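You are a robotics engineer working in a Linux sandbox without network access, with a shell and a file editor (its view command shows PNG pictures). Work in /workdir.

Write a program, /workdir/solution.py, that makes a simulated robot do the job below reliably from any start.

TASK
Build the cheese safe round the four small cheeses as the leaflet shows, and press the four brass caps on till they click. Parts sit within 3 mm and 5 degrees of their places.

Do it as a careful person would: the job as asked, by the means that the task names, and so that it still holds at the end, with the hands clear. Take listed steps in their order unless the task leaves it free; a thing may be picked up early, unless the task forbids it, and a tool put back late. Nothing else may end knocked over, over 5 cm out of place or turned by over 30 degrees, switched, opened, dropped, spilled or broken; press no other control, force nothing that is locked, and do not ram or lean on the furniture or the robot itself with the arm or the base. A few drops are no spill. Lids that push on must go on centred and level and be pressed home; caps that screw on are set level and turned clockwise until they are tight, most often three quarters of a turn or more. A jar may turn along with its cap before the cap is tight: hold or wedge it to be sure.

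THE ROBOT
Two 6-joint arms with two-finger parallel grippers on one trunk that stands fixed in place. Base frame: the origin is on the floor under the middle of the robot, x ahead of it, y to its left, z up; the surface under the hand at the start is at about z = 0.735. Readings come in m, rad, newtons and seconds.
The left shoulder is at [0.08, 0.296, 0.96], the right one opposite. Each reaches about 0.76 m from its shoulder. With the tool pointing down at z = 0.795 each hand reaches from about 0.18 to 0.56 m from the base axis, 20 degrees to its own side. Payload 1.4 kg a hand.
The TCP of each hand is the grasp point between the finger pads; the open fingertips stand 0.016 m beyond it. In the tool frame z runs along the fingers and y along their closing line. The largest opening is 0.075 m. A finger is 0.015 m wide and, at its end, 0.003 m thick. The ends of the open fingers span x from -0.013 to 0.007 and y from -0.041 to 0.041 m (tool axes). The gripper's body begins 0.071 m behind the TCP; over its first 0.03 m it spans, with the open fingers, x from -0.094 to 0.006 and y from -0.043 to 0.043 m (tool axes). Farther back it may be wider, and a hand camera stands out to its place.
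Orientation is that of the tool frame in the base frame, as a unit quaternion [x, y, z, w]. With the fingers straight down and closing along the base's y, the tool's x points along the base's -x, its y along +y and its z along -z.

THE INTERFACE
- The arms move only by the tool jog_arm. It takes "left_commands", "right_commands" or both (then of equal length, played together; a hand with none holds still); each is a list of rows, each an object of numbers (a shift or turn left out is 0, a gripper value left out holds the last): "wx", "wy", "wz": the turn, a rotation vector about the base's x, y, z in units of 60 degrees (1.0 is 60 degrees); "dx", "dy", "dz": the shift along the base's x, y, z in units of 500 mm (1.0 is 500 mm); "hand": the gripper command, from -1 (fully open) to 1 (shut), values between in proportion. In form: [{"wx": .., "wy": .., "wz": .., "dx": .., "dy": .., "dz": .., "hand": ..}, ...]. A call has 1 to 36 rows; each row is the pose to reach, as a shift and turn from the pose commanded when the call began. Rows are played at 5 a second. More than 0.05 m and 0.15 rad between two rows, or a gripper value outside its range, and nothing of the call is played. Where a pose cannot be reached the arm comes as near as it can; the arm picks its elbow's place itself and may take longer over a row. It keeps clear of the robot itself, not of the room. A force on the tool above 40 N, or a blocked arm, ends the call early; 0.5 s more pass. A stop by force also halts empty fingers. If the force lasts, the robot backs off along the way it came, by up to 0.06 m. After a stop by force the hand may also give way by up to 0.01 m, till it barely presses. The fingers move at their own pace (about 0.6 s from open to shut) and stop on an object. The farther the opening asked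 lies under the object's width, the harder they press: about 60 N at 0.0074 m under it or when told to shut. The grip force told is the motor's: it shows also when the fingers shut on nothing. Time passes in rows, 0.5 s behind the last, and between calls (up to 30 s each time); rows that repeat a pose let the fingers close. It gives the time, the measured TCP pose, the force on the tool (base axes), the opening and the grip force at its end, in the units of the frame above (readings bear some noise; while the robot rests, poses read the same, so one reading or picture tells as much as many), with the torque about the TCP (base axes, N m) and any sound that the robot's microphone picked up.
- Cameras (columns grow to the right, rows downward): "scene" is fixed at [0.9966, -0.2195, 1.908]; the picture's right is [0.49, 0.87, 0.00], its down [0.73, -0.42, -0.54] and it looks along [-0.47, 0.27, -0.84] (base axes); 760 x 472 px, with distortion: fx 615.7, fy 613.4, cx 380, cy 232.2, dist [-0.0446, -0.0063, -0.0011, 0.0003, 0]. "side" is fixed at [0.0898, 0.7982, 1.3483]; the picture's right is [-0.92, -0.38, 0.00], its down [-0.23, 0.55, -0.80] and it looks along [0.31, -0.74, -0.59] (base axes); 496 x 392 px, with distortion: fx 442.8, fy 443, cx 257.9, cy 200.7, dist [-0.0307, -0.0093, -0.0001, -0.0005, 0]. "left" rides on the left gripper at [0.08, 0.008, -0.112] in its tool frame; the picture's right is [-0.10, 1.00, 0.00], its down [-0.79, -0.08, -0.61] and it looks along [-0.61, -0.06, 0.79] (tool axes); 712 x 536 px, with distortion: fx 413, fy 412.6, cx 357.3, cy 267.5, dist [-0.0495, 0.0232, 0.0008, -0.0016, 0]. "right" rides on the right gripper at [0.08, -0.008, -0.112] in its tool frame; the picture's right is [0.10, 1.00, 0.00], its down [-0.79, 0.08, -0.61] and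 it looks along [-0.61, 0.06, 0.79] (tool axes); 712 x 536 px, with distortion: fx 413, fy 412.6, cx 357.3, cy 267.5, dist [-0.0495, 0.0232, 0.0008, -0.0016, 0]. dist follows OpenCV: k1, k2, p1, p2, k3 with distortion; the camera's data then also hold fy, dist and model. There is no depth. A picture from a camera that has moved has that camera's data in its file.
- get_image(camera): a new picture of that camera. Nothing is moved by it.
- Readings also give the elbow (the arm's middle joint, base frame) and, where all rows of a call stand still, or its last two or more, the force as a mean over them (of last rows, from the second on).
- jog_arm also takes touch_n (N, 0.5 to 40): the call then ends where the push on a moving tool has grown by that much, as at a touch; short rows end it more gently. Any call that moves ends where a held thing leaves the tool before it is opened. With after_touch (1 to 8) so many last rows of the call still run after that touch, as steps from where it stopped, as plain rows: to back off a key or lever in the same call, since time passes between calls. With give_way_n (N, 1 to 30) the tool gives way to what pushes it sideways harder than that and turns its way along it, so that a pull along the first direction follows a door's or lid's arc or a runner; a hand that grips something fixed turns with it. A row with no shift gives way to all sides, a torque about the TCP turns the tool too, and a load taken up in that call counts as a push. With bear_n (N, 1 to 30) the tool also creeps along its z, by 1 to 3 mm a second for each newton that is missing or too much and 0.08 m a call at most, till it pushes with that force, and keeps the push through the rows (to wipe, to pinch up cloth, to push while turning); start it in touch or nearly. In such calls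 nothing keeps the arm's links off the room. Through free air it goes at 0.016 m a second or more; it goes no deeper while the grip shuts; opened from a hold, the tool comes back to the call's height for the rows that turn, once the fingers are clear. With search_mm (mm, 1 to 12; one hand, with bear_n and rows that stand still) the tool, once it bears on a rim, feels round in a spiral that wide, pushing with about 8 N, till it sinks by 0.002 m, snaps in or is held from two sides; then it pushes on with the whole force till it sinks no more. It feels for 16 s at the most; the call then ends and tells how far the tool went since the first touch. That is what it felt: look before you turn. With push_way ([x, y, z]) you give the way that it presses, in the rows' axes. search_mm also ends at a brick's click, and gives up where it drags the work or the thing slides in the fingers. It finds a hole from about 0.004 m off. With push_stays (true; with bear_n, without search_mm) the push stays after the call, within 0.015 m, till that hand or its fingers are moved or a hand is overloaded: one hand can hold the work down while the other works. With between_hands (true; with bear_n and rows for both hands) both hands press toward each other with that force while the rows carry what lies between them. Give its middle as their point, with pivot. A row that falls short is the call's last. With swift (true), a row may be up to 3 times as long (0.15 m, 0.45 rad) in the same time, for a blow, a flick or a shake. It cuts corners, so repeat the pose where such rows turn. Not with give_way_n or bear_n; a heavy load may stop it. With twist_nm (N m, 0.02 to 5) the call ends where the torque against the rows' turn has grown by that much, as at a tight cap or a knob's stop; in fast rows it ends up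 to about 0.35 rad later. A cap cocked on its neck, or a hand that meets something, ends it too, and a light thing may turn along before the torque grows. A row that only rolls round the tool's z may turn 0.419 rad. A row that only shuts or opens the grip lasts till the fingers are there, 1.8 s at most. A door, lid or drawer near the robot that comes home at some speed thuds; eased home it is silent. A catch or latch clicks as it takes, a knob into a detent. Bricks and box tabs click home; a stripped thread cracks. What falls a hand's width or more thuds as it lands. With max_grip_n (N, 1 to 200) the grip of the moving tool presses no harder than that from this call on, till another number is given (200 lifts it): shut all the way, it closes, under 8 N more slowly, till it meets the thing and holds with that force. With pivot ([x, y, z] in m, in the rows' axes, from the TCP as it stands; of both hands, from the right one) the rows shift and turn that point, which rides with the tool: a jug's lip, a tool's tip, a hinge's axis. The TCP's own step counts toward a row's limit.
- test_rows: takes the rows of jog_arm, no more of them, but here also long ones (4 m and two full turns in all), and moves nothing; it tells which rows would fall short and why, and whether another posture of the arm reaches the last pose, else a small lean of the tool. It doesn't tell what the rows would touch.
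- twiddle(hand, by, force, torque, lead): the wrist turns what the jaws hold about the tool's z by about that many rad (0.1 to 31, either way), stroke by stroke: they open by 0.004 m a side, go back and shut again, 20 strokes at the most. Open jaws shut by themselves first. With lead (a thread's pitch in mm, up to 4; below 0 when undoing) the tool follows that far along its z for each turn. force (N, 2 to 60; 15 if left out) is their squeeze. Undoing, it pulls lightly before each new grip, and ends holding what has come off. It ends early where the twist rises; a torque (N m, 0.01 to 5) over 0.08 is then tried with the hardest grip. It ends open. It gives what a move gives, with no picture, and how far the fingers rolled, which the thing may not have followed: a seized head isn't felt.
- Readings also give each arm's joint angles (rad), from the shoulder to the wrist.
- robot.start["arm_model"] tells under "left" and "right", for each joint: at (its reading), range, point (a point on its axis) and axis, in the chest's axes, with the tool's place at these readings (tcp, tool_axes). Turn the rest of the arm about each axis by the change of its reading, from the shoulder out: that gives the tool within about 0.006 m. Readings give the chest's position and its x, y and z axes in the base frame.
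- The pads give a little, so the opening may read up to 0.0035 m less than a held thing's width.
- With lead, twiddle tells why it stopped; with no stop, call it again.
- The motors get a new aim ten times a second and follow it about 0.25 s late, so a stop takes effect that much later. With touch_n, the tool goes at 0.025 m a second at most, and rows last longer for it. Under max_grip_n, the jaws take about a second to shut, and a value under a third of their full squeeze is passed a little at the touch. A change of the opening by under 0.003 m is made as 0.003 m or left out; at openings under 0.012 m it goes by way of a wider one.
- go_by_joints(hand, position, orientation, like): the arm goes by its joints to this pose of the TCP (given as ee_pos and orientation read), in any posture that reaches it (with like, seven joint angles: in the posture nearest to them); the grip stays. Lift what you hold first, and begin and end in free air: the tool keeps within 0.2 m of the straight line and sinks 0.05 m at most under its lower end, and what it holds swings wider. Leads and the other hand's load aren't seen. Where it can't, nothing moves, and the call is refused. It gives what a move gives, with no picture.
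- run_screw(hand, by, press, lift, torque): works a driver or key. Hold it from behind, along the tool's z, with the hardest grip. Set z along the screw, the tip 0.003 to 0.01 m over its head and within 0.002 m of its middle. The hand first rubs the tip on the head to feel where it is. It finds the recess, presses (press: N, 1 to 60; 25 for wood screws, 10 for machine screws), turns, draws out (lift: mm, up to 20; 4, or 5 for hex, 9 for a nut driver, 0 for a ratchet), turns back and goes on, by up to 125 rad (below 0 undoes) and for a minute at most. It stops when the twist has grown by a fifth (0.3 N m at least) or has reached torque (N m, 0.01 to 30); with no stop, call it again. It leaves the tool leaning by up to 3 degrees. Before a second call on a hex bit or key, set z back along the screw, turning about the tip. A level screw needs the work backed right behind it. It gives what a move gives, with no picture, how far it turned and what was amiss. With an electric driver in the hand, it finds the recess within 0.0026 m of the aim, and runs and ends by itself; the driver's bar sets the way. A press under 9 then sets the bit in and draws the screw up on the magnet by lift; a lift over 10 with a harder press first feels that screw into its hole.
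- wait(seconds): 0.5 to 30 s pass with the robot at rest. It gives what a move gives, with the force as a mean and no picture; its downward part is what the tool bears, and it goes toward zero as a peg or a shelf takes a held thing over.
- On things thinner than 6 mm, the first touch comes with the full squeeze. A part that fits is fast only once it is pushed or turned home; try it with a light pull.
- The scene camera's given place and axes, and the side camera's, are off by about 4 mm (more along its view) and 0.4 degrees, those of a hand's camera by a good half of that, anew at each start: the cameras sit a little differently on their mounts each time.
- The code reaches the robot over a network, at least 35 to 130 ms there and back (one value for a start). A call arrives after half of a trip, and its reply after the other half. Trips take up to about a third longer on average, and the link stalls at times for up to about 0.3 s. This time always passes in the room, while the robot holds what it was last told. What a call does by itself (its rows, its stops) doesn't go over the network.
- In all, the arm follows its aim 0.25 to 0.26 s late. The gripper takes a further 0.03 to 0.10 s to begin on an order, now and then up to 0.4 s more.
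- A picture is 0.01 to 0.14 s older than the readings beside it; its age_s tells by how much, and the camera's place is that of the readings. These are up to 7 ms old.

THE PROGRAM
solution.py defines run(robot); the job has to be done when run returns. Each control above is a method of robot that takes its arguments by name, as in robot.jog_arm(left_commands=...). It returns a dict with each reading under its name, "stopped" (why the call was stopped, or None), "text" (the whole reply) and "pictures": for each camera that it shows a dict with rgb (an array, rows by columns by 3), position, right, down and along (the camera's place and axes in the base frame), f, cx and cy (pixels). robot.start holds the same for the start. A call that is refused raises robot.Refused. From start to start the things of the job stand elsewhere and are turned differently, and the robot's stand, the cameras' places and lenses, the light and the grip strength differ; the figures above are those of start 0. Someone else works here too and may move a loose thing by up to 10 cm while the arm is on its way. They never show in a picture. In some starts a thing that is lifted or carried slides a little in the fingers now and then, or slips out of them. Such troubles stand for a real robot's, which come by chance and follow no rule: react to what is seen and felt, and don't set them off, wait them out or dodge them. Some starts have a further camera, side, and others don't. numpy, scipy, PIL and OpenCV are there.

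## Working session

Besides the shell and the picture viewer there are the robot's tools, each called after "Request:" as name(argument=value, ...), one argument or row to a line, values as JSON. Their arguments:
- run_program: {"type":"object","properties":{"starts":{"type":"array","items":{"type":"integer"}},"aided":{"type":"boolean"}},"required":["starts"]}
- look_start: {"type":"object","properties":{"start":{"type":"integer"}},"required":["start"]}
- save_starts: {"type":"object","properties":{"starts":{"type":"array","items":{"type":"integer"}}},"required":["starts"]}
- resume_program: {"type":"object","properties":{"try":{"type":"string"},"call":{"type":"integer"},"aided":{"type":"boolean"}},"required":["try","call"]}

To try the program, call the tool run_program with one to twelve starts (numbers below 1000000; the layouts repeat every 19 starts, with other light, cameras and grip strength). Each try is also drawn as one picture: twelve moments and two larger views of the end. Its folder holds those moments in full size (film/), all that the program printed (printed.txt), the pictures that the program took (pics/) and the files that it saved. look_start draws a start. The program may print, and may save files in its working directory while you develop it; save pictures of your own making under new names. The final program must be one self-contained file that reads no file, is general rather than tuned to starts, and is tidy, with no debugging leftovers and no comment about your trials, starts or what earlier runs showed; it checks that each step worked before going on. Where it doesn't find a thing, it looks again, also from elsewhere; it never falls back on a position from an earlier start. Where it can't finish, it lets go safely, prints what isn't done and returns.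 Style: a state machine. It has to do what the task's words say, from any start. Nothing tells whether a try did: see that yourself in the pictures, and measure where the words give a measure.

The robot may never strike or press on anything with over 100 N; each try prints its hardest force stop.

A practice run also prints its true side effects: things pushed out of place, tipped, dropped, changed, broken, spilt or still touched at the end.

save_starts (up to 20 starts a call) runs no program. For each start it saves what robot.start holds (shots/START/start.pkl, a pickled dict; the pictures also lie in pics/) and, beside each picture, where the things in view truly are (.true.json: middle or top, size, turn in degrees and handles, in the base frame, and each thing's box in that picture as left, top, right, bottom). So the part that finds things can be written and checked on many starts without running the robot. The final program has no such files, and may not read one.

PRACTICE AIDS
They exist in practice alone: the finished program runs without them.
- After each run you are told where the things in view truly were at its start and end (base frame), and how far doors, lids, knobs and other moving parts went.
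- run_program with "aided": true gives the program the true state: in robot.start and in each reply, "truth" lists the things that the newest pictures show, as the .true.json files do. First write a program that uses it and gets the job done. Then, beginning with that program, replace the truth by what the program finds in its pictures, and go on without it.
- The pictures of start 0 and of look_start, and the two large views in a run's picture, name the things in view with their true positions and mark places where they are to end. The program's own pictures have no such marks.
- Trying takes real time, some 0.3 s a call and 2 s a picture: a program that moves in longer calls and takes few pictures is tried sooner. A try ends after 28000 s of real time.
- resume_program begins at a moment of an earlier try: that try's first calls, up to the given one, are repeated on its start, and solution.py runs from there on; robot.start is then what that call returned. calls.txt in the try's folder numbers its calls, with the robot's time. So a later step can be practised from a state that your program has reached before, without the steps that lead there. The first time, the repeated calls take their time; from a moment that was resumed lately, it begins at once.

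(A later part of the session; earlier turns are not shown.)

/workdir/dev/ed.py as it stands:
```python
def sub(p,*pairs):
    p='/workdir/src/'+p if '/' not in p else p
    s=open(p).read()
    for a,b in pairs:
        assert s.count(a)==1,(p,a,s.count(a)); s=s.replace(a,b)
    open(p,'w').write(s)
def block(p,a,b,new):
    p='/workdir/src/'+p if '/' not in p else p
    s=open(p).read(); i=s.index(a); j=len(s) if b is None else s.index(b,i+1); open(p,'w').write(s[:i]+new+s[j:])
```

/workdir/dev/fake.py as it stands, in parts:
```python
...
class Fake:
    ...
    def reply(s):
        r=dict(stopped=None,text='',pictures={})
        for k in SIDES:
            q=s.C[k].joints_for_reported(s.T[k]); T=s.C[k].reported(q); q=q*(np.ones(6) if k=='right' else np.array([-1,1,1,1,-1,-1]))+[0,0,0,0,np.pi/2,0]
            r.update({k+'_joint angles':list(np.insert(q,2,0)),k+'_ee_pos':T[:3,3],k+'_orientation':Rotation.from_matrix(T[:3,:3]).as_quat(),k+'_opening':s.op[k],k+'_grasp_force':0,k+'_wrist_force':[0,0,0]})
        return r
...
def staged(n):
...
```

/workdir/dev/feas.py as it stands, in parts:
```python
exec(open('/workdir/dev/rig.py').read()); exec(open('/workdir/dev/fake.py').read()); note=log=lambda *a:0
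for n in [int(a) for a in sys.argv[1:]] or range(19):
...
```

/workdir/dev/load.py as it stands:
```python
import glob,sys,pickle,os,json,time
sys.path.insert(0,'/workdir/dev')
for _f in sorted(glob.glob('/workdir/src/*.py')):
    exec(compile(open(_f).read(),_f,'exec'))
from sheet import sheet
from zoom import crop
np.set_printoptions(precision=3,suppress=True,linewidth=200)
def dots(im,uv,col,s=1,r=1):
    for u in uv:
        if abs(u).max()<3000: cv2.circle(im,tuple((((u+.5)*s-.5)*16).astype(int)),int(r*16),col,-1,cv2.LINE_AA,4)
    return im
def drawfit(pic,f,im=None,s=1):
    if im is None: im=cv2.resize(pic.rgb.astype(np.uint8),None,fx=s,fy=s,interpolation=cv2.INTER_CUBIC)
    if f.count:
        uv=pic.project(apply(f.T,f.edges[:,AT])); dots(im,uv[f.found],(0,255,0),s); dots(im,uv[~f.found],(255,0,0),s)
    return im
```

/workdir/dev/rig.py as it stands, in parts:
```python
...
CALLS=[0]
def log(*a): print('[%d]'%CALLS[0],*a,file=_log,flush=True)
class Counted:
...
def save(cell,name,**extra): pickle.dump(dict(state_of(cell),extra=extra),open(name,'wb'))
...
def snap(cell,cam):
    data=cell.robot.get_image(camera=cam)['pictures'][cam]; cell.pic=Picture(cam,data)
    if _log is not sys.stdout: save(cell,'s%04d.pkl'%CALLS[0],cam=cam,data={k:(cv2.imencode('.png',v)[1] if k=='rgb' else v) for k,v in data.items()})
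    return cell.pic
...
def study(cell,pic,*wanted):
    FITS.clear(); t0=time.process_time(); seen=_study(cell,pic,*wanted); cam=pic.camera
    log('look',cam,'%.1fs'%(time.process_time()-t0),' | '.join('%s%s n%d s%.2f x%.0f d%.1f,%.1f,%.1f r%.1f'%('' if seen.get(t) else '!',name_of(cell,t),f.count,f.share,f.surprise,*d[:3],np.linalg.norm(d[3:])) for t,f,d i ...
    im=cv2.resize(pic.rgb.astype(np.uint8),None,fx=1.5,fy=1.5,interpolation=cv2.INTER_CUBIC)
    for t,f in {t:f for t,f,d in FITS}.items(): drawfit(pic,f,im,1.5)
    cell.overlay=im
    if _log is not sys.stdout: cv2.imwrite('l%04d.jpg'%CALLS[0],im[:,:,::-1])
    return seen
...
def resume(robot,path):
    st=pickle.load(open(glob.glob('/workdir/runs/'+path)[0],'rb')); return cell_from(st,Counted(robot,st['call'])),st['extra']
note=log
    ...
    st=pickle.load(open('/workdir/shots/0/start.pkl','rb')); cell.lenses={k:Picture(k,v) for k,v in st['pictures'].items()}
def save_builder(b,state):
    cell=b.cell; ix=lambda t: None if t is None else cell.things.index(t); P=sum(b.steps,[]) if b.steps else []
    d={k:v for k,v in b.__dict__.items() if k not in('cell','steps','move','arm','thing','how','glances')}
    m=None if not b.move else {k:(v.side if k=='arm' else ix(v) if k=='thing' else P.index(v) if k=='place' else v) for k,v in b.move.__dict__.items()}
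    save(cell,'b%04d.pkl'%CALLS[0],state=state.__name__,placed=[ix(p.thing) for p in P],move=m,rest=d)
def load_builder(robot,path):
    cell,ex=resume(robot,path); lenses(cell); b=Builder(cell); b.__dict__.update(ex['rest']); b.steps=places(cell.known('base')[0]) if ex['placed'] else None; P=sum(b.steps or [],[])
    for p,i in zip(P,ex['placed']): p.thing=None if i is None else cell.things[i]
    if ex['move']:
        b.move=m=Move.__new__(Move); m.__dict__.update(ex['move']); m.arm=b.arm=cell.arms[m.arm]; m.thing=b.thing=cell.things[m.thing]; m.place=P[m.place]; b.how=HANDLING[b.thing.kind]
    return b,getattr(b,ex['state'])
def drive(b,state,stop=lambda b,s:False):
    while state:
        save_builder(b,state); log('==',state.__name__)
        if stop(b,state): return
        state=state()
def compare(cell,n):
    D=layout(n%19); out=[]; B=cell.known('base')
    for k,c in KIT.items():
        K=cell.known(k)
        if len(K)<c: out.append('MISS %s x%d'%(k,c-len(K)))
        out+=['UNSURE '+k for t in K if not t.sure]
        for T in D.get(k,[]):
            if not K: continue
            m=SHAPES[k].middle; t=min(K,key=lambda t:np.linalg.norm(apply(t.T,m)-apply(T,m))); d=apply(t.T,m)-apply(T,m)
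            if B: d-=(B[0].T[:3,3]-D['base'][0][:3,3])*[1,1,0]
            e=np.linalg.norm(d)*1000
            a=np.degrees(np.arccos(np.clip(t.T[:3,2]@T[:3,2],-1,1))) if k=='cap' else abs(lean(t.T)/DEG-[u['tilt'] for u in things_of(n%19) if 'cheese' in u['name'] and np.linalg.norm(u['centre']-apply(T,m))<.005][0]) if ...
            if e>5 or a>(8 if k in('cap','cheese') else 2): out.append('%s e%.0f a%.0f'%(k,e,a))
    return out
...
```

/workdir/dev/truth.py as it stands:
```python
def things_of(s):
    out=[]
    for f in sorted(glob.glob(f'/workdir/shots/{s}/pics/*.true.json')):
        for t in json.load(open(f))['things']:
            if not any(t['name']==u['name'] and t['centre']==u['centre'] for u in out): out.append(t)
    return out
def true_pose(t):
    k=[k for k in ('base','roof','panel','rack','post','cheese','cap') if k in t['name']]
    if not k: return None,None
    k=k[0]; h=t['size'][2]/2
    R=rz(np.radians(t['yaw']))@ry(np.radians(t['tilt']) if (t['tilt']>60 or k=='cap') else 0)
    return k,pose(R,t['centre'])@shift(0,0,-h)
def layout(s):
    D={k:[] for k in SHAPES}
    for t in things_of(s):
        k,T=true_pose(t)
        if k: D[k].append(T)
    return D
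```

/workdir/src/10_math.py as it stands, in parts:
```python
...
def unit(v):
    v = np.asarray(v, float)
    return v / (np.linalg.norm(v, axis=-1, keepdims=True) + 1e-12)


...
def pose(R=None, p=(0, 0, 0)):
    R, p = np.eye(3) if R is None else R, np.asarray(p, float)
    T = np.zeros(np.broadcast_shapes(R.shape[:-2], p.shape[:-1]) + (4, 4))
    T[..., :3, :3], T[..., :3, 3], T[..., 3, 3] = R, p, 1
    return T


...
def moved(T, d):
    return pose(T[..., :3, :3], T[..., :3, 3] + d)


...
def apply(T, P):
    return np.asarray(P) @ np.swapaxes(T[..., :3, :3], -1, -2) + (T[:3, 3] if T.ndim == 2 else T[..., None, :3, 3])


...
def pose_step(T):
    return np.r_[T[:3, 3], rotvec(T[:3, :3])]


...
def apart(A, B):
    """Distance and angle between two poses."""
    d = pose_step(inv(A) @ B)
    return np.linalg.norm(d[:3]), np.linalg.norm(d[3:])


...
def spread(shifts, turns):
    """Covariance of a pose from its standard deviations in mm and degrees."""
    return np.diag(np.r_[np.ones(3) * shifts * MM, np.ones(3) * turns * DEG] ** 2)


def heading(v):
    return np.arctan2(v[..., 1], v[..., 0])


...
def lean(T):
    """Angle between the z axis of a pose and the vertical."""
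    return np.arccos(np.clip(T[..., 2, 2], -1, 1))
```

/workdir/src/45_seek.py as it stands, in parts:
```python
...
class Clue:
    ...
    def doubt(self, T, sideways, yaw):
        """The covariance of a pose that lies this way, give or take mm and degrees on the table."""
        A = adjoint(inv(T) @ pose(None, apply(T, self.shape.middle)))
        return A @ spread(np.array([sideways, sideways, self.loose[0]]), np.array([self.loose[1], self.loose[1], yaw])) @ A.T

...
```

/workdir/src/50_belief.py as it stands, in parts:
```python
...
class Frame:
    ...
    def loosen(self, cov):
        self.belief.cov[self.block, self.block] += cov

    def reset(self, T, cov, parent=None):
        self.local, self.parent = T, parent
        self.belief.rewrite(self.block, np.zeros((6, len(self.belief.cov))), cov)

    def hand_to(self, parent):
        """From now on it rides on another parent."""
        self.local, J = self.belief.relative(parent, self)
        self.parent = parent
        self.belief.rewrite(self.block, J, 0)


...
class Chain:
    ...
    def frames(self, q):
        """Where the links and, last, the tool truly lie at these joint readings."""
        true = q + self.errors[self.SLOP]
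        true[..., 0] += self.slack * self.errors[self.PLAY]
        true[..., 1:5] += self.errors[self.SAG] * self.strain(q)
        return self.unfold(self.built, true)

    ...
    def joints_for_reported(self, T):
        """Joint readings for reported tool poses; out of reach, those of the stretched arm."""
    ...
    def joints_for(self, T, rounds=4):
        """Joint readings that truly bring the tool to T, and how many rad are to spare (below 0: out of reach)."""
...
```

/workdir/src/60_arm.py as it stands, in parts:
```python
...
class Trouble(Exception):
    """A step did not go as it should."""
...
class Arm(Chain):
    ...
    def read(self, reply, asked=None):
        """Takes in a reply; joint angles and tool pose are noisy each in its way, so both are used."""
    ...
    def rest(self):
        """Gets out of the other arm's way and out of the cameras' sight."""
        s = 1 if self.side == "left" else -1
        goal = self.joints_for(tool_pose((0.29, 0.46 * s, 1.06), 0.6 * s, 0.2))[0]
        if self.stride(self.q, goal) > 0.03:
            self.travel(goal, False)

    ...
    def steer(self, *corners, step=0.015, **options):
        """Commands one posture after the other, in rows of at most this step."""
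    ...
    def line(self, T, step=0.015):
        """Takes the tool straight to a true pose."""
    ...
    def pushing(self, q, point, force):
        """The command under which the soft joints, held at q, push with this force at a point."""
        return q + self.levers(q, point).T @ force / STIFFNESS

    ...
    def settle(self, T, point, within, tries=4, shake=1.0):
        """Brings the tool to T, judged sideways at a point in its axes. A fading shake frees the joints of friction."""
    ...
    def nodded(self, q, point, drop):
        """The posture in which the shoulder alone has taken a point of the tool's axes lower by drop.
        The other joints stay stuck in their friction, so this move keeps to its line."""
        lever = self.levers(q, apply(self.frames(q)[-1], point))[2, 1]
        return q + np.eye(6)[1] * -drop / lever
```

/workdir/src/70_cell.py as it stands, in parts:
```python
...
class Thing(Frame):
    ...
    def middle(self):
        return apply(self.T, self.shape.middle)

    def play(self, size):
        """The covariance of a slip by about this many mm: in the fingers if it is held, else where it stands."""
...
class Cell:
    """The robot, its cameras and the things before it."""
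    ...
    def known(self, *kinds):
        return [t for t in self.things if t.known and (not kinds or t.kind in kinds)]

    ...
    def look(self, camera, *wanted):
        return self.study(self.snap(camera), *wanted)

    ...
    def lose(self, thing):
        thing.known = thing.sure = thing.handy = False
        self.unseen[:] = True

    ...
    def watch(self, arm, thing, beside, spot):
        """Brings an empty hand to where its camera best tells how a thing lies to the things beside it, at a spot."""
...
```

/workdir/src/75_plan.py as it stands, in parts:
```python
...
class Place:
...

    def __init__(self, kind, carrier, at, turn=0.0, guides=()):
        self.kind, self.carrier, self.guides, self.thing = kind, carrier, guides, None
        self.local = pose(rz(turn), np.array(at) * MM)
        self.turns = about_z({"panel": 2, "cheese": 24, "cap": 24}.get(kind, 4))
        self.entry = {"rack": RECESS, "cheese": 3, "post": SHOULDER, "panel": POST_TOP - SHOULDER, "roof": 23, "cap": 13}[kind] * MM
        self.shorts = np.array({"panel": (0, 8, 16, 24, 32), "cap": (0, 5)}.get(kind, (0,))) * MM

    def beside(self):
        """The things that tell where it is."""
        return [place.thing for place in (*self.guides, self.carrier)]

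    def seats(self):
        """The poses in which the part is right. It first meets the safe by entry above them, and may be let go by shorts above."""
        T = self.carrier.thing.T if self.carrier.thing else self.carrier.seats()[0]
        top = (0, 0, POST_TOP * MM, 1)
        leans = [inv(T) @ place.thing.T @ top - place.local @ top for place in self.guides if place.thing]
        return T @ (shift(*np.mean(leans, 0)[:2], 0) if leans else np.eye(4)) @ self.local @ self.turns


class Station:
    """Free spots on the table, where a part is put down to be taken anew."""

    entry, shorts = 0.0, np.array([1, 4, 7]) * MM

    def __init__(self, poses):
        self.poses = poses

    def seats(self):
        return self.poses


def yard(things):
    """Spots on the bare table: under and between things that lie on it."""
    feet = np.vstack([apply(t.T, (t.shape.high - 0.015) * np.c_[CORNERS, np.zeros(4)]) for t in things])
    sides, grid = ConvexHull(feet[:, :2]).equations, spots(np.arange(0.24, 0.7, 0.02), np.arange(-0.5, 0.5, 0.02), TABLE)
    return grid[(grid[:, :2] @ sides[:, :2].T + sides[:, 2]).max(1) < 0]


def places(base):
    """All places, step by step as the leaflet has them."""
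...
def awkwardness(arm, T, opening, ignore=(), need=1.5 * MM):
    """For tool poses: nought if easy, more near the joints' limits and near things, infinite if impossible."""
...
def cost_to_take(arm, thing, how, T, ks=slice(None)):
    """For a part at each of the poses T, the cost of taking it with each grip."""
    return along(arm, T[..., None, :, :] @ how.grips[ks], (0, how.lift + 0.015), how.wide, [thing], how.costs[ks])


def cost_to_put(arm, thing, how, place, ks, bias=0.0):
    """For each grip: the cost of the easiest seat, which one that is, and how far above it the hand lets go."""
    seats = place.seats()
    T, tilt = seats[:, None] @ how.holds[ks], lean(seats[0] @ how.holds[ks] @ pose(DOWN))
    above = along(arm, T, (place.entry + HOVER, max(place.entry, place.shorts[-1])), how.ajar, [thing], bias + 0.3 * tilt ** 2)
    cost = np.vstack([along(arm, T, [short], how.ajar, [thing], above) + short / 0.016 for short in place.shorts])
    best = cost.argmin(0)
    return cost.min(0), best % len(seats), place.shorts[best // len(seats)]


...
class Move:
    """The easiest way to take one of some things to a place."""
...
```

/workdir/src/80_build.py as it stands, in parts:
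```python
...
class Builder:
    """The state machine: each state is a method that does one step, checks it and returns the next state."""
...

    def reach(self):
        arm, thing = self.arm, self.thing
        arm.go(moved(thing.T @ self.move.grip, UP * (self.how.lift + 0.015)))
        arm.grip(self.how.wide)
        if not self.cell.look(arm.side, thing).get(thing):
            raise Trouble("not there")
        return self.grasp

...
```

```bash
cd /workdir; cat > /tmp/e.py <<'EOF'
exec(open('/workdir/dev/ed.py').read())
block('80_build.py','    def reach(self)',None,'''    def approach(self):
        """Brings the hand, opened just enough, above its grip."""
        arm, how = self.arm, self.how
        if how.wide < arm.opening:
            arm.grip(how.wide)
        arm.go(moved(self.thing.T @ self.move.grip, UP * (how.lift + 0.015)))
        if how.wide > arm.opening + 0.002:
            arm.grip(how.wide)

    def reach(self):
        """From above the part, makes sure that it is still where it was."""
        cell, arm, thing, before = self.cell, self.arm, self.thing, self.thing.T
        self.approach()
        picture = cell.snap(arm.side)
        if thing.kind == "cap":
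            thing.sure = False
            cell.scan(picture)
        elif cell.study(picture, thing).get(thing) is False:
            cell.lose(thing)
            cell.scan(picture)
        way, turn = apart(before @ self.move.grip, thing.T @ self.move.grip)
        note("reach", thing.known, way / MM, turn / DEG)
        if not thing.known:
            return self.overview
        return self.grasp if way < 0.008 and turn < 12 * DEG else self.choose

    def close_in(self):
        arm, thing, how, grip = self.arm, self.thing, self.how, self.move.grip
        arm.line(moved(thing.T @ grip, UP * 0.007))
        self.cell.look(arm.side, thing)
        miss = arm.settle(thing.T @ grip, np.zeros(3), 1.5 * MM, 3, 0.7)
        arm.grip(0, how.force)
        note("grasp miss", miss / MM, "opening", arm.opening / MM, arm.squeeze)
        if not self.holding():
            raise Trouble("missed the " + thing.kind)

    def holding(self):
        return -0.005 < self.arm.opening - self.how.width < 0.008

    def grasp(self):
        arm, thing, how, move = self.arm, self.thing, self.how, self.move
        self.close_in()
        for place in sum(self.steps, []):
            if place.thing is thing:
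                place.thing = None
        thing.hand_to(arm)
        arm.held, thing.home = thing, False
        thing.shape = SHAPES.get("shaded " + thing.kind, thing.shape)
        thing.local = inv(move.hold) @ move.grip @ thing.local
        thing.local[1, 3] -= apply(thing.local, move.hold[:3, 3])[1]
        thing.loosen(thing.play(1.2) + spread(0.3, 0.8))
        arm.line(moved(arm.T, UP * how.lift), 0.008)
        self.cell.look(arm.side, thing)
        note("in hand", pose_step(thing.local @ move.hold) * U)
        return self.set_down if isinstance(move.place, Station) else self.carry

    def seat(self):
        return self.move.place.seats()[self.move.turn]

    def tool_at(self, height):
        """Where the tool is when its load is this high above the seat."""
        return moved(self.seat(), UP * height) @ inv(self.thing.local)

    def offset(self):
        return pose_step(inv(self.seat()) @ self.thing.T)

    def sight_load(self, *cameras):
        for camera in cameras:
            self.cell.look(camera, self.thing, *self.move.place.beside())
            note("   offset", self.offset() * U, np.sqrt(np.diag(self.cell.belief.doubt(self.move.place.beside()[0], self.thing))) * U)

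    def set_down(self):
        """Puts the load on the table, and looks how it has come to lie."""
        cell, arm, thing = self.cell, self.arm, self.thing
        T = moved(self.seat(), UP * self.move.short) @ self.move.hold
        arm.go(moved(T, UP * HOVER))
        cell.look(arm.side, thing)
        arm.line(T, 0.008)
        arm.settle(T, np.zeros(3), 3 * MM, 1, 0.7)
        arm.grip(self.how.wide, self.how.force)
        thing.hand_to(None)
        arm.held, thing.shape = None, SHAPES[thing.kind]
        arm.line(moved(arm.T, UP * 0.05))
        cell.lose(thing)
        cell.scan(cell.snap(arm.side))
        return self.survey

    def carry(self):
        arm, thing, place = self.arm, self.thing, self.move.place
        arm.go(self.tool_at(place.entry + HOVER))
        thing.loosen(thing.play(0.5))
        self.sight_load(arm.side)
        arm.line(self.tool_at(place.entry + 0.012))
        arm.claims = [arm.joints_for(self.tool_at(h))[0] for h in (place.entry / 2, 0)]
        self.watched = self.cell.watch(arm.other, thing, place.beside(), self.seat()[:3, 3] + UP * (place.entry + 0.01))
        self.eyes = [arm.other.side] * self.watched + [arm.side]
        self.sight_load(*self.eyes)
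        return self.tuck if thing.kind in ("rack", "post") else self.lower

    def push(self, T, point, force):
        return self.arm.pushing(self.arm.joints_for(T)[0], apply(T, point), force)

    def tuck(self):
        """A square foot into a square hole: tilted, one corner dips in, slides into the hole's corner, and the rest follows."""
        arm, thing, seat = self.arm, self.thing, self.seat()
        half, tilt, dip = {"post": (6, 10 * DEG, -0.001), "rack": (55.5, 7 * DEG, -0.007)}[thing.kind]

        def at(corner, height, back, tilt):
            low, way = np.r_[corner * half * MM, 0], unit(np.r_[corner, 0])
            T = pose(rot(np.cross(UP, way) * tilt), low - way * back + UP * (self.move.place.entry + height))
            return seat @ T @ pose(None, -low) @ inv(thing.local)

        costs = awkwardness(arm, np.array([at(c, 0, 0, tilt) for c in CORNERS]), self.how.width, [thing], -1)
        corner = CORNERS[np.argmin(costs + self.cell.rng.uniform(0, 0.3, 4))]
        tip, way = apply(thing.local, np.r_[corner * half * MM, 0]), seat[:3, :3] @ unit(np.r_[corner, 0])
        arm.line(at(corner, 0.006, 0.0045, tilt))
        arm.settle(at(corner, 0.006, 0.0045, tilt), tip, 1.2 * MM, 3, 0.7)
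        arm.steer(self.push(at(corner, dip, 0.0045, tilt), tip, -3 * UP), step=0.004)
        note("touch", self.offset() * U, arm.force)
        slid = self.push(at(corner, dip, 0, tilt), tip, 3 * way - 3.5 * UP)
        arm.steer(slid, *[slid + a * SHAKE for a in (0.5, -0.5, 0.5, -0.5, 0)], step=0.006)
        note("slide", self.offset() * U, arm.force)
        arm.steer(self.push(at(corner, min(dip, -0.003), 0, 0), tip, 1.5 * way - 5 * UP), step=0.006)
        note("right", self.offset() * U, arm.force)
        return self.press_home

    def lower(self):
        """Lines the load up just above where it enters, and lets it sink."""
        arm, thing, entry = self.arm, self.thing, self.move.place.entry
        foot = thing.local[:3, 3]
        for _ in range(4):
            start = arm.nodded(arm.joints_for(self.tool_at(entry))[0], foot, -0.006)
            arm.settle(arm.frames(start)[-1], foot, 0.6 * MM, 4, 0.7)
            self.sight_load(*self.eyes)
            foot = thing.local[:3, 3]
            height = self.offset()[2] - entry
            miss = pose_step(inv(self.tool_at(entry) @ thing.local) @ arm.frames(arm.nodded(arm.q, foot, height))[-1] @ thing.local)
            note("miss", miss * U)
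            if np.linalg.norm(miss[:2]) < {"cheese": 1.8, "roof": 1.5, "cap": 1.3}.get(thing.kind, 0.9) * MM:
                break
        arm.steer(arm.nodded(arm.joints_for_reported(arm.aim), foot, height + 0.007), step=0.003)
        note("nod", self.offset() * U, arm.force)
        return self.press_home

    def press_home(self):
        arm, thing, entry, short = self.arm, self.thing, self.move.place.entry, self.move.short
        foot, force = thing.local[:3, 3], {"cheese": 1.5, "cap": 2}.get(thing.kind, 7)
        height = max(short, min(entry - 0.012, self.offset()[2] - 0.008)) if entry > 0.03 else short
        aim = self.push(self.tool_at(height), foot, -force * UP * (height == 0))
        arm.steer(aim, *[aim + a * SHAKE for a in (0.6, -0.6, 0.6, -0.6, 0)], step=0.005)
        note("press", self.offset() * U, arm.force)
        if height > short:
            if self.offset()[2] > entry - 0.006:
                raise Trouble("stuck")
            arm.line(self.tool_at(short), 0.008)
            arm.steer(self.push(self.tool_at(short), foot, -4 * UP * (short == 0)), step=0.005)
            note("down", self.offset() * U, arm.force)
        arm.steer(arm.joints_for(self.tool_at(max(short, self.offset()[2])))[0], step=0.008)
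        thing.loosen(thing.play(1))
        self.sight_load(*self.eyes)
        if self.offset()[2] > short + 0.004:
            raise Trouble("stuck")
        return self.release

    def release(self):
        arm, thing, how, place = self.arm, self.thing, self.how, self.move.place
        arm.grip(how.ajar, how.force)
        arm.held, arm.claims = None, []
        thing.reset(inv(place.carrier.thing.T) @ self.seat(), spread(np.array([1.5, 1.5, 1.5]), 1.5), place.carrier.thing)
        arm.line(moved(arm.T, UP * 0.04))
        self.sight_load(*self.eyes)
        place.thing, thing.home = thing, True
        return self.clinch if thing.kind == "cap" else self.choose

    def clinch(self):
        """Takes the cap anew from above, and presses harder and harder until it clicks."""
        cell, thing, how = self.cell, self.thing, HANDLING["cap"]
        costs = {arm: cost_to_take(arm, thing, how, thing.T) + how.costs for arm in cell.arms.values()}
        self.arm = arm = min(costs, key=lambda arm: costs[arm].min())
        self.how, self.move.grip = how, how.grips[costs[arm].argmin()]
        note("clinch", arm.side, costs[arm].min(), lean(self.move.grip @ pose(DOWN)) / DEG)
        self.approach()
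        cell.look(arm.side, thing)
        self.close_in()
        T, q = arm.T, arm.q
        for force in (8, 14, 20, 26, 31):
            stopped = arm.steer(arm.pushing(q, thing.T[:3, 3], -force * UP), step=0.012)
            note("clinch", force, stopped, (arm.T[:3, 3] - T[:3, 3]) / MM, arm.force, [k for k in arm.reply if "ound" in k], arm.reply["text"][-200:])
            if "click" in arm.reply["text"] or stopped:
                break
        arm.steer(arm.q, step=0.015)
        arm.grip(how.ajar)
        arm.line(moved(arm.T, UP * 0.04))
        self.sight_load(arm.side)
        return self.choose

    def recover(self):
        arm = self.arm
        if arm.held and self.holding():
            arm.line(moved(arm.T, UP * max(0.01, self.move.place.entry + 0.02 - self.offset()[2])), 0.008)
            self.thing.loosen(self.thing.play(2))
            return self.carry
        return None

    def finish(self):
        for arm in self.cell.arms.values():
            arm.rest()
''')
R='/workdir/dev/rig.py'
block(R,'def save_builder','def compare','''def save_builder(b,state):
    cell=b.cell; ix=lambda t: None if t is None else cell.things.index(t); P=sum(b.steps,[]) if b.steps else []
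    d={k:v for k,v in b.__dict__.items() if k not in('cell','steps','move','arm','thing','how','glances')}
    H=lambda h:[k for k in HANDLING if HANDLING[k] is h][0]
    m=None if not b.move else {k:(v.side if k=='arm' else ix(v) if k=='thing' else H(v) if k=='how' else (P.index(v) if v in P else v.poses) if k=='place' else v) for k,v in b.move.__dict__.items()}
    save(cell,'b%04d.pkl'%CALLS[0],state=state.__name__,placed=[ix(p.thing) for p in P],move=m,rest=d)
def load_builder(robot,path):
    cell,ex=resume(robot,path); b=Builder(cell); b.__dict__.update(ex['rest']); b.steps=places(cell.known('base')[0]) if ex['placed'] else None; P=sum(b.steps or [],[])
    for p,i in zip(P,ex['placed']): p.thing=None if i is None else cell.things[i]
    if ex['move']:
        b.move=m=Move.__new__(Move); m.__dict__.update(ex['move']); m.arm=b.arm=cell.arms[m.arm]; m.thing=b.thing=cell.things[m.thing]
        m.place=P[m.place] if isinstance(m.place,int) else Station(m.place); m.how=b.how=HANDLING[m.how]
    return b,getattr(b,ex['state'])
def drive(b,state,stop=lambda b,s:False):
    bad=0
    while state:
        save_builder(b,state); log('==',state.__name__)
        if stop(b,state): return
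        try: state=state()
        except Trouble as e:
            log('TROUBLE',e); print('TROUBLE',CALLS[0],e); bad+=1; state=b.recover if bad<6 else None
''')
EOF
python3 /tmp/e.py
cat > solution.py <<'EOF'
exec(open('/workdir/dev/rig.py').read())
def run(robot):
    cell=Cell(Counted(robot)); b=Builder(cell); t0=time.time()
    drive(b,b.begin)
    print(CALLS[0],round(time.time()-t0),round(time.process_time()))
EOF
cat > dev/t.py <<'EOF'
exec(open('/workdir/dev/rig.py').read()); exec(open('/workdir/dev/fake.py').read()); save=lambda *a,**k:0
n=int(sys.argv[1]); cell,F=staged(n); b=Builder(cell); b.steps=places(cell.known('base')[0]); b.yard=yard(cell.known('roof','rack')); F.width=lambda k:b.how.width
for t in cell.known('cap'):
    if t.middle[1]>.45: t.known=False
Cell.study=lambda cell,cam,*w:{t:True for t in w}
def scan(cell,pic):
    t=b.thing
    if not t.known and t.kind=='cap': t.local=pose(rz(heading(t.T[:3,2])),(*t.T[:2,3],TABLE))@LYING_CAP
    t.known=t.sure=True; cell.unseen[:]=False
Cell.scan=scan
if len(sys.argv)<3: note=lambda *a:log(*a) if a[0]=='move' else 0; _l=log; log=lambda *a:0 if a[0]=='==' else _l(*a)
t0=time.time(); drive(b,b.choose); print(time.time()-t0,F.rows,CALLS)
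EOF
OMP_NUM_THREADS=1 python3 dev/t.py 0 2>&1 | tail -32
```

```text
[0] move rack left 0.6 [ 0.52 -0.05  0.73] [0.44 0.13 0.76] Place tilt 29 29 [ 0.  0. 38.] 0.0
[33] move cheese left 0.5 [0.29 0.1  0.74] [0.47 0.1  0.77] Place tilt 2 2 [ 0.  0. 24.] 0.0
[64] move cheese left 0.5 [0.28 0.02 0.74] [0.41 0.09 0.77] Place tilt 2 2 [ 0.  0. 24.] 0.0
[95] move cheese left 0.5 [0.25 0.25 0.74] [0.4  0.15 0.77] Place tilt 5 5 [ 0.  0. 24.] 0.0
[125] move cheese left 0.5 [0.25 0.17 0.74] [0.46 0.16 0.77] Place tilt 2 2 [ 0.  0. 24.] 0.0
[156] move post left 0.5 [0.55 0.33 0.74] [0.51 0.06 0.75] Place tilt 20 20 [ 0.  0. 90.] 0.0
[186] move post left 0.2 [0.52 0.43 0.74] [0.36 0.19 0.75] Place tilt 0 0 [ 0.  0. 72.] 0.0
[215] move post left 0.1 [0.53 0.38 0.74] [0.37 0.05 0.75] Place tilt 10 10 [ 0.  0. 90.] 0.0
[244] move post left 0.2 [0.56 0.28 0.74] [0.5  0.2  0.75] Place tilt 10 10 [ 0.  0. 72.] 0.0
[272] move panel left 2.0 [0.28 0.39 0.74] [0.51 0.13 0.76] Place tilt 50 50 [  0.   0. 107.] 0.0
[308] move panel left 0.6 [0.33 0.39 0.74] [0.44 0.06 0.76] Place tilt 30 30 [  0.   0. 107.] 0.0
[346] move panel left 0.4 [0.38 0.39 0.74] [0.37 0.12 0.76] Place tilt 20 20 [  0.   0. 107.] 0.0
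[382] move panel left 0.2 [0.43 0.39 0.74] [0.43 0.2  0.76] Place tilt 20 20 [  0.   0. 107.] 0.0
[418] move roof left 0.1 [ 0.34 -0.12  0.73] [0.44 0.13 0.87] Place tilt 10 10 [ 0.  0. 41.] 0.0
[449] move cap right 2.4 [ 0.48 -0.26  0.74] [0.37 0.05 0.88] Place tilt 10 80 [-8.86  0.   10.56] 0.005
[497] move cap right 3.0 [ 0.52 -0.16  0.74] [0.51 0.06 0.88] Place tilt 12 90 [-11.7   -1.87   9.  ] 0.005
[548] move cap left 5.8 [0.57 0.17 0.74] [ 0.35 -0.08  0.74] Station tilt 5 5 [-8.97  0.27  9.74] 0.007
[565] move cap left 2.5 [ 0.35 -0.09  0.74] [0.5  0.2  0.88] Place tilt 10 80 [-8.86  0.   10.56] 0.005
[618] move cap right 5.6 [ 0.65 -0.06  0.74] [ 0.37 -0.08  0.74] Station tilt 40 40 [-8.29 -5.79 12.  ] 0.007
[634] move cap right 2.3 [ 0.37 -0.08  0.74] [0.36 0.19 0.88] Place tilt 5 85 [-8.97  0.    9.78] 0.005
45.71723222732544 4194 [685]
```

```bash
cd /workdir; python3 - <<'EOF'
exec(open('/workdir/dev/ed.py').read())
sub('75_plan.py',('''    def __init__(self, kind, carrier, at, turn=0.0, guides=()):''','''    fall = 0.016            # a fall this deep counts as much as a tight grip

    def __init__(self, kind, carrier, at, turn=0.0, guides=()):'''),('entry, shorts = 0.0, np.array([1, 4, 7]) * MM','entry, shorts, fall = 0.0, np.array([1, 4, 7]) * MM, 0.003'),('short / 0.016','short / place.fall'))
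EOF
```

```text
(no output)
```

Request:
run_program(
  starts=[0,1,10],
)

```text
start 0: the program ran to its end; ended at 1067 s after 583 calls; force stops 0; side effects: safe panel3 is still touched; picture: runs/022_start0/film.png
truly, at the start (base frame, m): marble base middle [0.436, 0.126, 0.749], turned -87.0 degrees; grooved post middle [0.52, 0.434, 0.815], turned -74.0 degrees; grooved post middle [0.534, 0.384, 0.815], turned -74.0 degrees; grooved post middle [0.549, 0.334, 0.815], turned -74.0 degrees; grooved post middle [0.563, 0.285, 0.815], turned -74.0 degrees; slatted rack middle [0.519, -0.046, 0.759], turned 92.0 degrees; small round cheese middle [0.248, 0.254, 0.753], turned -24.0 degrees; small round cheese middle [0.248, 0.171, 0.752], turned 14.0 degrees; small round cheese middle [0.29, 0.104, 0.756], turned 52.0 degrees; small round cheese middle [0.279, 0.021, 0.756], turned 78.0 degrees; mesh panel middle [0.283, 0.387, 0.794], turned -90.0 degrees; mesh panel middle [0.333, 0.387, 0.794], turned -90.0 degrees; mesh panel middle [0.383, 0.387, 0.794], turned -90.0 degrees; mesh panel middle [0.433, 0.387, 0.794], turned -90.0 degrees; green roof middle [0.335, -0.116, 0.759], turned -97.0 degrees; brass acorn cap middle [0.529, -0.157, 0.744], turned 120.0 degrees
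truly, at the end (base frame, m): marble base middle [0.436, 0.127, 0.749], turned -87.0 degrees; grooved post middle [0.505, 0.2, 0.821], turned 93.0 degrees; grooved post middle [0.37, 0.053, 0.821], turned -87.0 degrees; grooved post middle [0.511, 0.06, 0.821], turned 3.0 degrees; grooved post middle [0.362, 0.193, 0.821], turned -86.0 degrees; slatted rack middle [0.436, 0.127, 0.781], turned 94.0 degrees; small round cheese middle [0.462, 0.159, 0.78], turned 130.0 degrees; small round cheese middle [0.467, 0.099, 0.78], turned 3.0 degrees; small round cheese middle [0.408, 0.095, 0.78], turned -20.0 degrees; small round cheese middle [0.403, 0.154, 0.78], turned 74.0 degrees; mesh panel middle [0.508, 0.13, 0.818], turned 93.0 degrees; mesh panel middle [0.441, 0.057, 0.817], turned -177.0 degrees; mesh panel middle [0.366, 0.122, 0.817], turned 94.0 degrees; mesh panel middle [0.44, 0.194, 0.929], turned -175.0 degrees; green roof middle [0.335, -0.116, 0.759], turned -97.0 degrees; brass acorn cap middle [0.529, -0.157, 0.744], turned 120.0 degrees
TROUBLE 401 stuck
TROUBLE 425 stuck
TROUBLE 478 stuck
TROUBLE 511 stuck
TROUBLE 549 stuck
TROUBLE 583 stuck
583 1730 115

start 1: the program ran to its end; ended at 435 s after 310 calls; force stops 0; side effects: safe cheese3 is still touched; picture: runs/022_start1/film.png
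truly, at the start (base frame, m): marble base middle [0.435, 0.042, 0.749], turned -91.0 degrees; grooved post middle [0.526, 0.342, 0.815], turned -91.0 degrees; grooved post middle [0.525, 0.29, 0.815], turned -91.0 degrees; grooved post middle [0.524, 0.238, 0.815], turned -91.0 degrees; grooved post middle [0.523, 0.186, 0.815], turned -91.0 degrees; slatted rack middle [0.505, -0.149, 0.759], turned -95.0 degrees; small round cheese middle [0.283, 0.152, 0.756], turned 168.0 degrees; small round cheese middle [0.264, 0.089, 0.756], turned -21.0 degrees; small round cheese middle [0.262, 0.019, 0.756], turned 49.0 degrees; small round cheese middle [0.261, -0.051, 0.756], turned 119.0 degrees; mesh panel middle [0.299, 0.28, 0.794], turned -91.0 degrees; mesh panel middle [0.348, 0.279, 0.794], turned -91.0 degrees; mesh panel middle [0.398, 0.277, 0.794], turned -91.0 degrees; mesh panel middle [0.448, 0.276, 0.794], turned -91.0 degrees; green roof middle [0.325, -0.205, 0.759], turned -92.0 degrees; brass acorn cap middle [0.58, -0.053, 0.744], turned 95.0 degrees
truly, at the end (base frame, m): marble base middle [0.435, 0.042, 0.749], turned -91.0 degrees; grooved post middle [0.526, 0.342, 0.815], turned -91.0 degrees; grooved post middle [0.525, 0.29, 0.815], turned -91.0 degrees; grooved post middle [0.524, 0.238, 0.815], turned -91.0 degrees; grooved post middle [0.523, 0.186, 0.815], turned -91.0 degrees; slatted rack middle [0.434, 0.041, 0.781], turned -92.0 degrees; small round cheese middle [0.467, 0.071, 0.78], turned 172.0 degrees; small round cheese middle [0.402, 0.014, 0.78], turned -39.0 degrees; small round cheese middle [0.405, 0.072, 0.78], turned 108.0 degrees; small round cheese middle [0.464, 0.009, 0.794], turned -44.0 degrees; mesh panel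 middle [0.299, 0.28, 0.794], turned -91.0 degrees; mesh panel middle [0.348, 0.279, 0.794], turned -91.0 degrees; mesh panel middle [0.398, 0.277, 0.794], turned -91.0 degrees; mesh panel middle [0.448, 0.276, 0.794], turned -91.0 degrees; green roof middle [0.325, -0.205, 0.759], turned -92.0 degrees; brass acorn cap middle [0.58, -0.053, 0.744], turned 95.0 degrees
TROUBLE 164 stopped on the way: left hand out of reach, approached as far as the arm can
TROUBLE 170 stopped on the way: left hand out of reach, approached as far as the arm can
TROUBLE 205 stuck
TROUBLE 241 stuck
TROUBLE 277 stuck
TROUBLE 310 stuck
310 591 74

start 10: the program ran to its end; ended at 836 s after 409 calls; force stops 0; side effects: none; picture: runs/022_start10/film.png
truly, at the start (base frame, m): marble base middle [0.432, 0.037, 0.749], turned -95.0 degrees; grooved post middle [0.527, 0.359, 0.815], turned -88.0 degrees; grooved post middle [0.528, 0.307, 0.815], turned -88.0 degrees; grooved post middle [0.53, 0.255, 0.815], turned -88.0 degrees; grooved post middle [0.532, 0.203, 0.815], turned -88.0 degrees; slatted rack middle [0.513, -0.167, 0.759], turned -95.0 degrees; small round cheese middle [0.351, 0.173, 0.748], turned -6.0 degrees; small round cheese middle [0.28, 0.082, 0.756], turned -20.0 degrees; small round cheese middle [0.28, 0.012, 0.756], turned 50.0 degrees; small round cheese middle [0.28, -0.058, 0.756], turned 120.0 degrees; mesh panel middle [0.283, 0.287, 0.794], turned -90.0 degrees; mesh panel middle [0.333, 0.287, 0.794], turned -90.0 degrees; mesh panel middle [0.383, 0.287, 0.794], turned -90.0 degrees; mesh panel middle [0.433, 0.287, 0.794], turned -90.0 degrees; green roof middle [0.35, -0.19, 0.759], turned -90.0 degrees; brass acorn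 cap middle [0.228, -0.127, 0.744], turned -156.0 degrees
truly, at the end (base frame, m): marble base middle [0.432, 0.037, 0.749], turned -95.0 degrees; grooved post middle [0.495, -0.039, 0.821], turned -97.0 degrees; grooved post middle [0.508, 0.1, 0.821], turned -94.0 degrees; grooved post middle [0.356, -0.026, 0.821], turned 85.0 degrees; grooved post middle [0.368, 0.113, 0.821], turned -96.0 degrees; slatted rack middle [0.433, 0.036, 0.781], turned 85.0 degrees; small round cheese middle [0.465, 0.063, 0.78], turned 140.0 degrees; small round cheese middle [0.46, 0.002, 0.78], turned 155.0 degrees; small round cheese middle [0.406, 0.067, 0.78], turned -57.0 degrees; small round cheese middle [0.401, 0.01, 0.78], turned 85.0 degrees; mesh panel middle [0.502, 0.031, 0.817], turned -95.0 degrees; mesh panel middle [0.333, 0.287, 0.794], turned -90.0 degrees; mesh panel middle [0.383, 0.285, 0.794], turned -90.0 degrees; mesh panel middle [0.426, -0.032, 0.817], turned -5.0 degrees; green roof middle [0.35, -0.19, 0.759], turned -90.0 degrees; brass acorn cap middle [0.228, -0.127, 0.744], turned -156.0 degrees
TROUBLE 409 stopped on the way: stopped in row 7 (left hand): the held thing left the tool; the commanded pose is now the measured one
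409 1186 119
```

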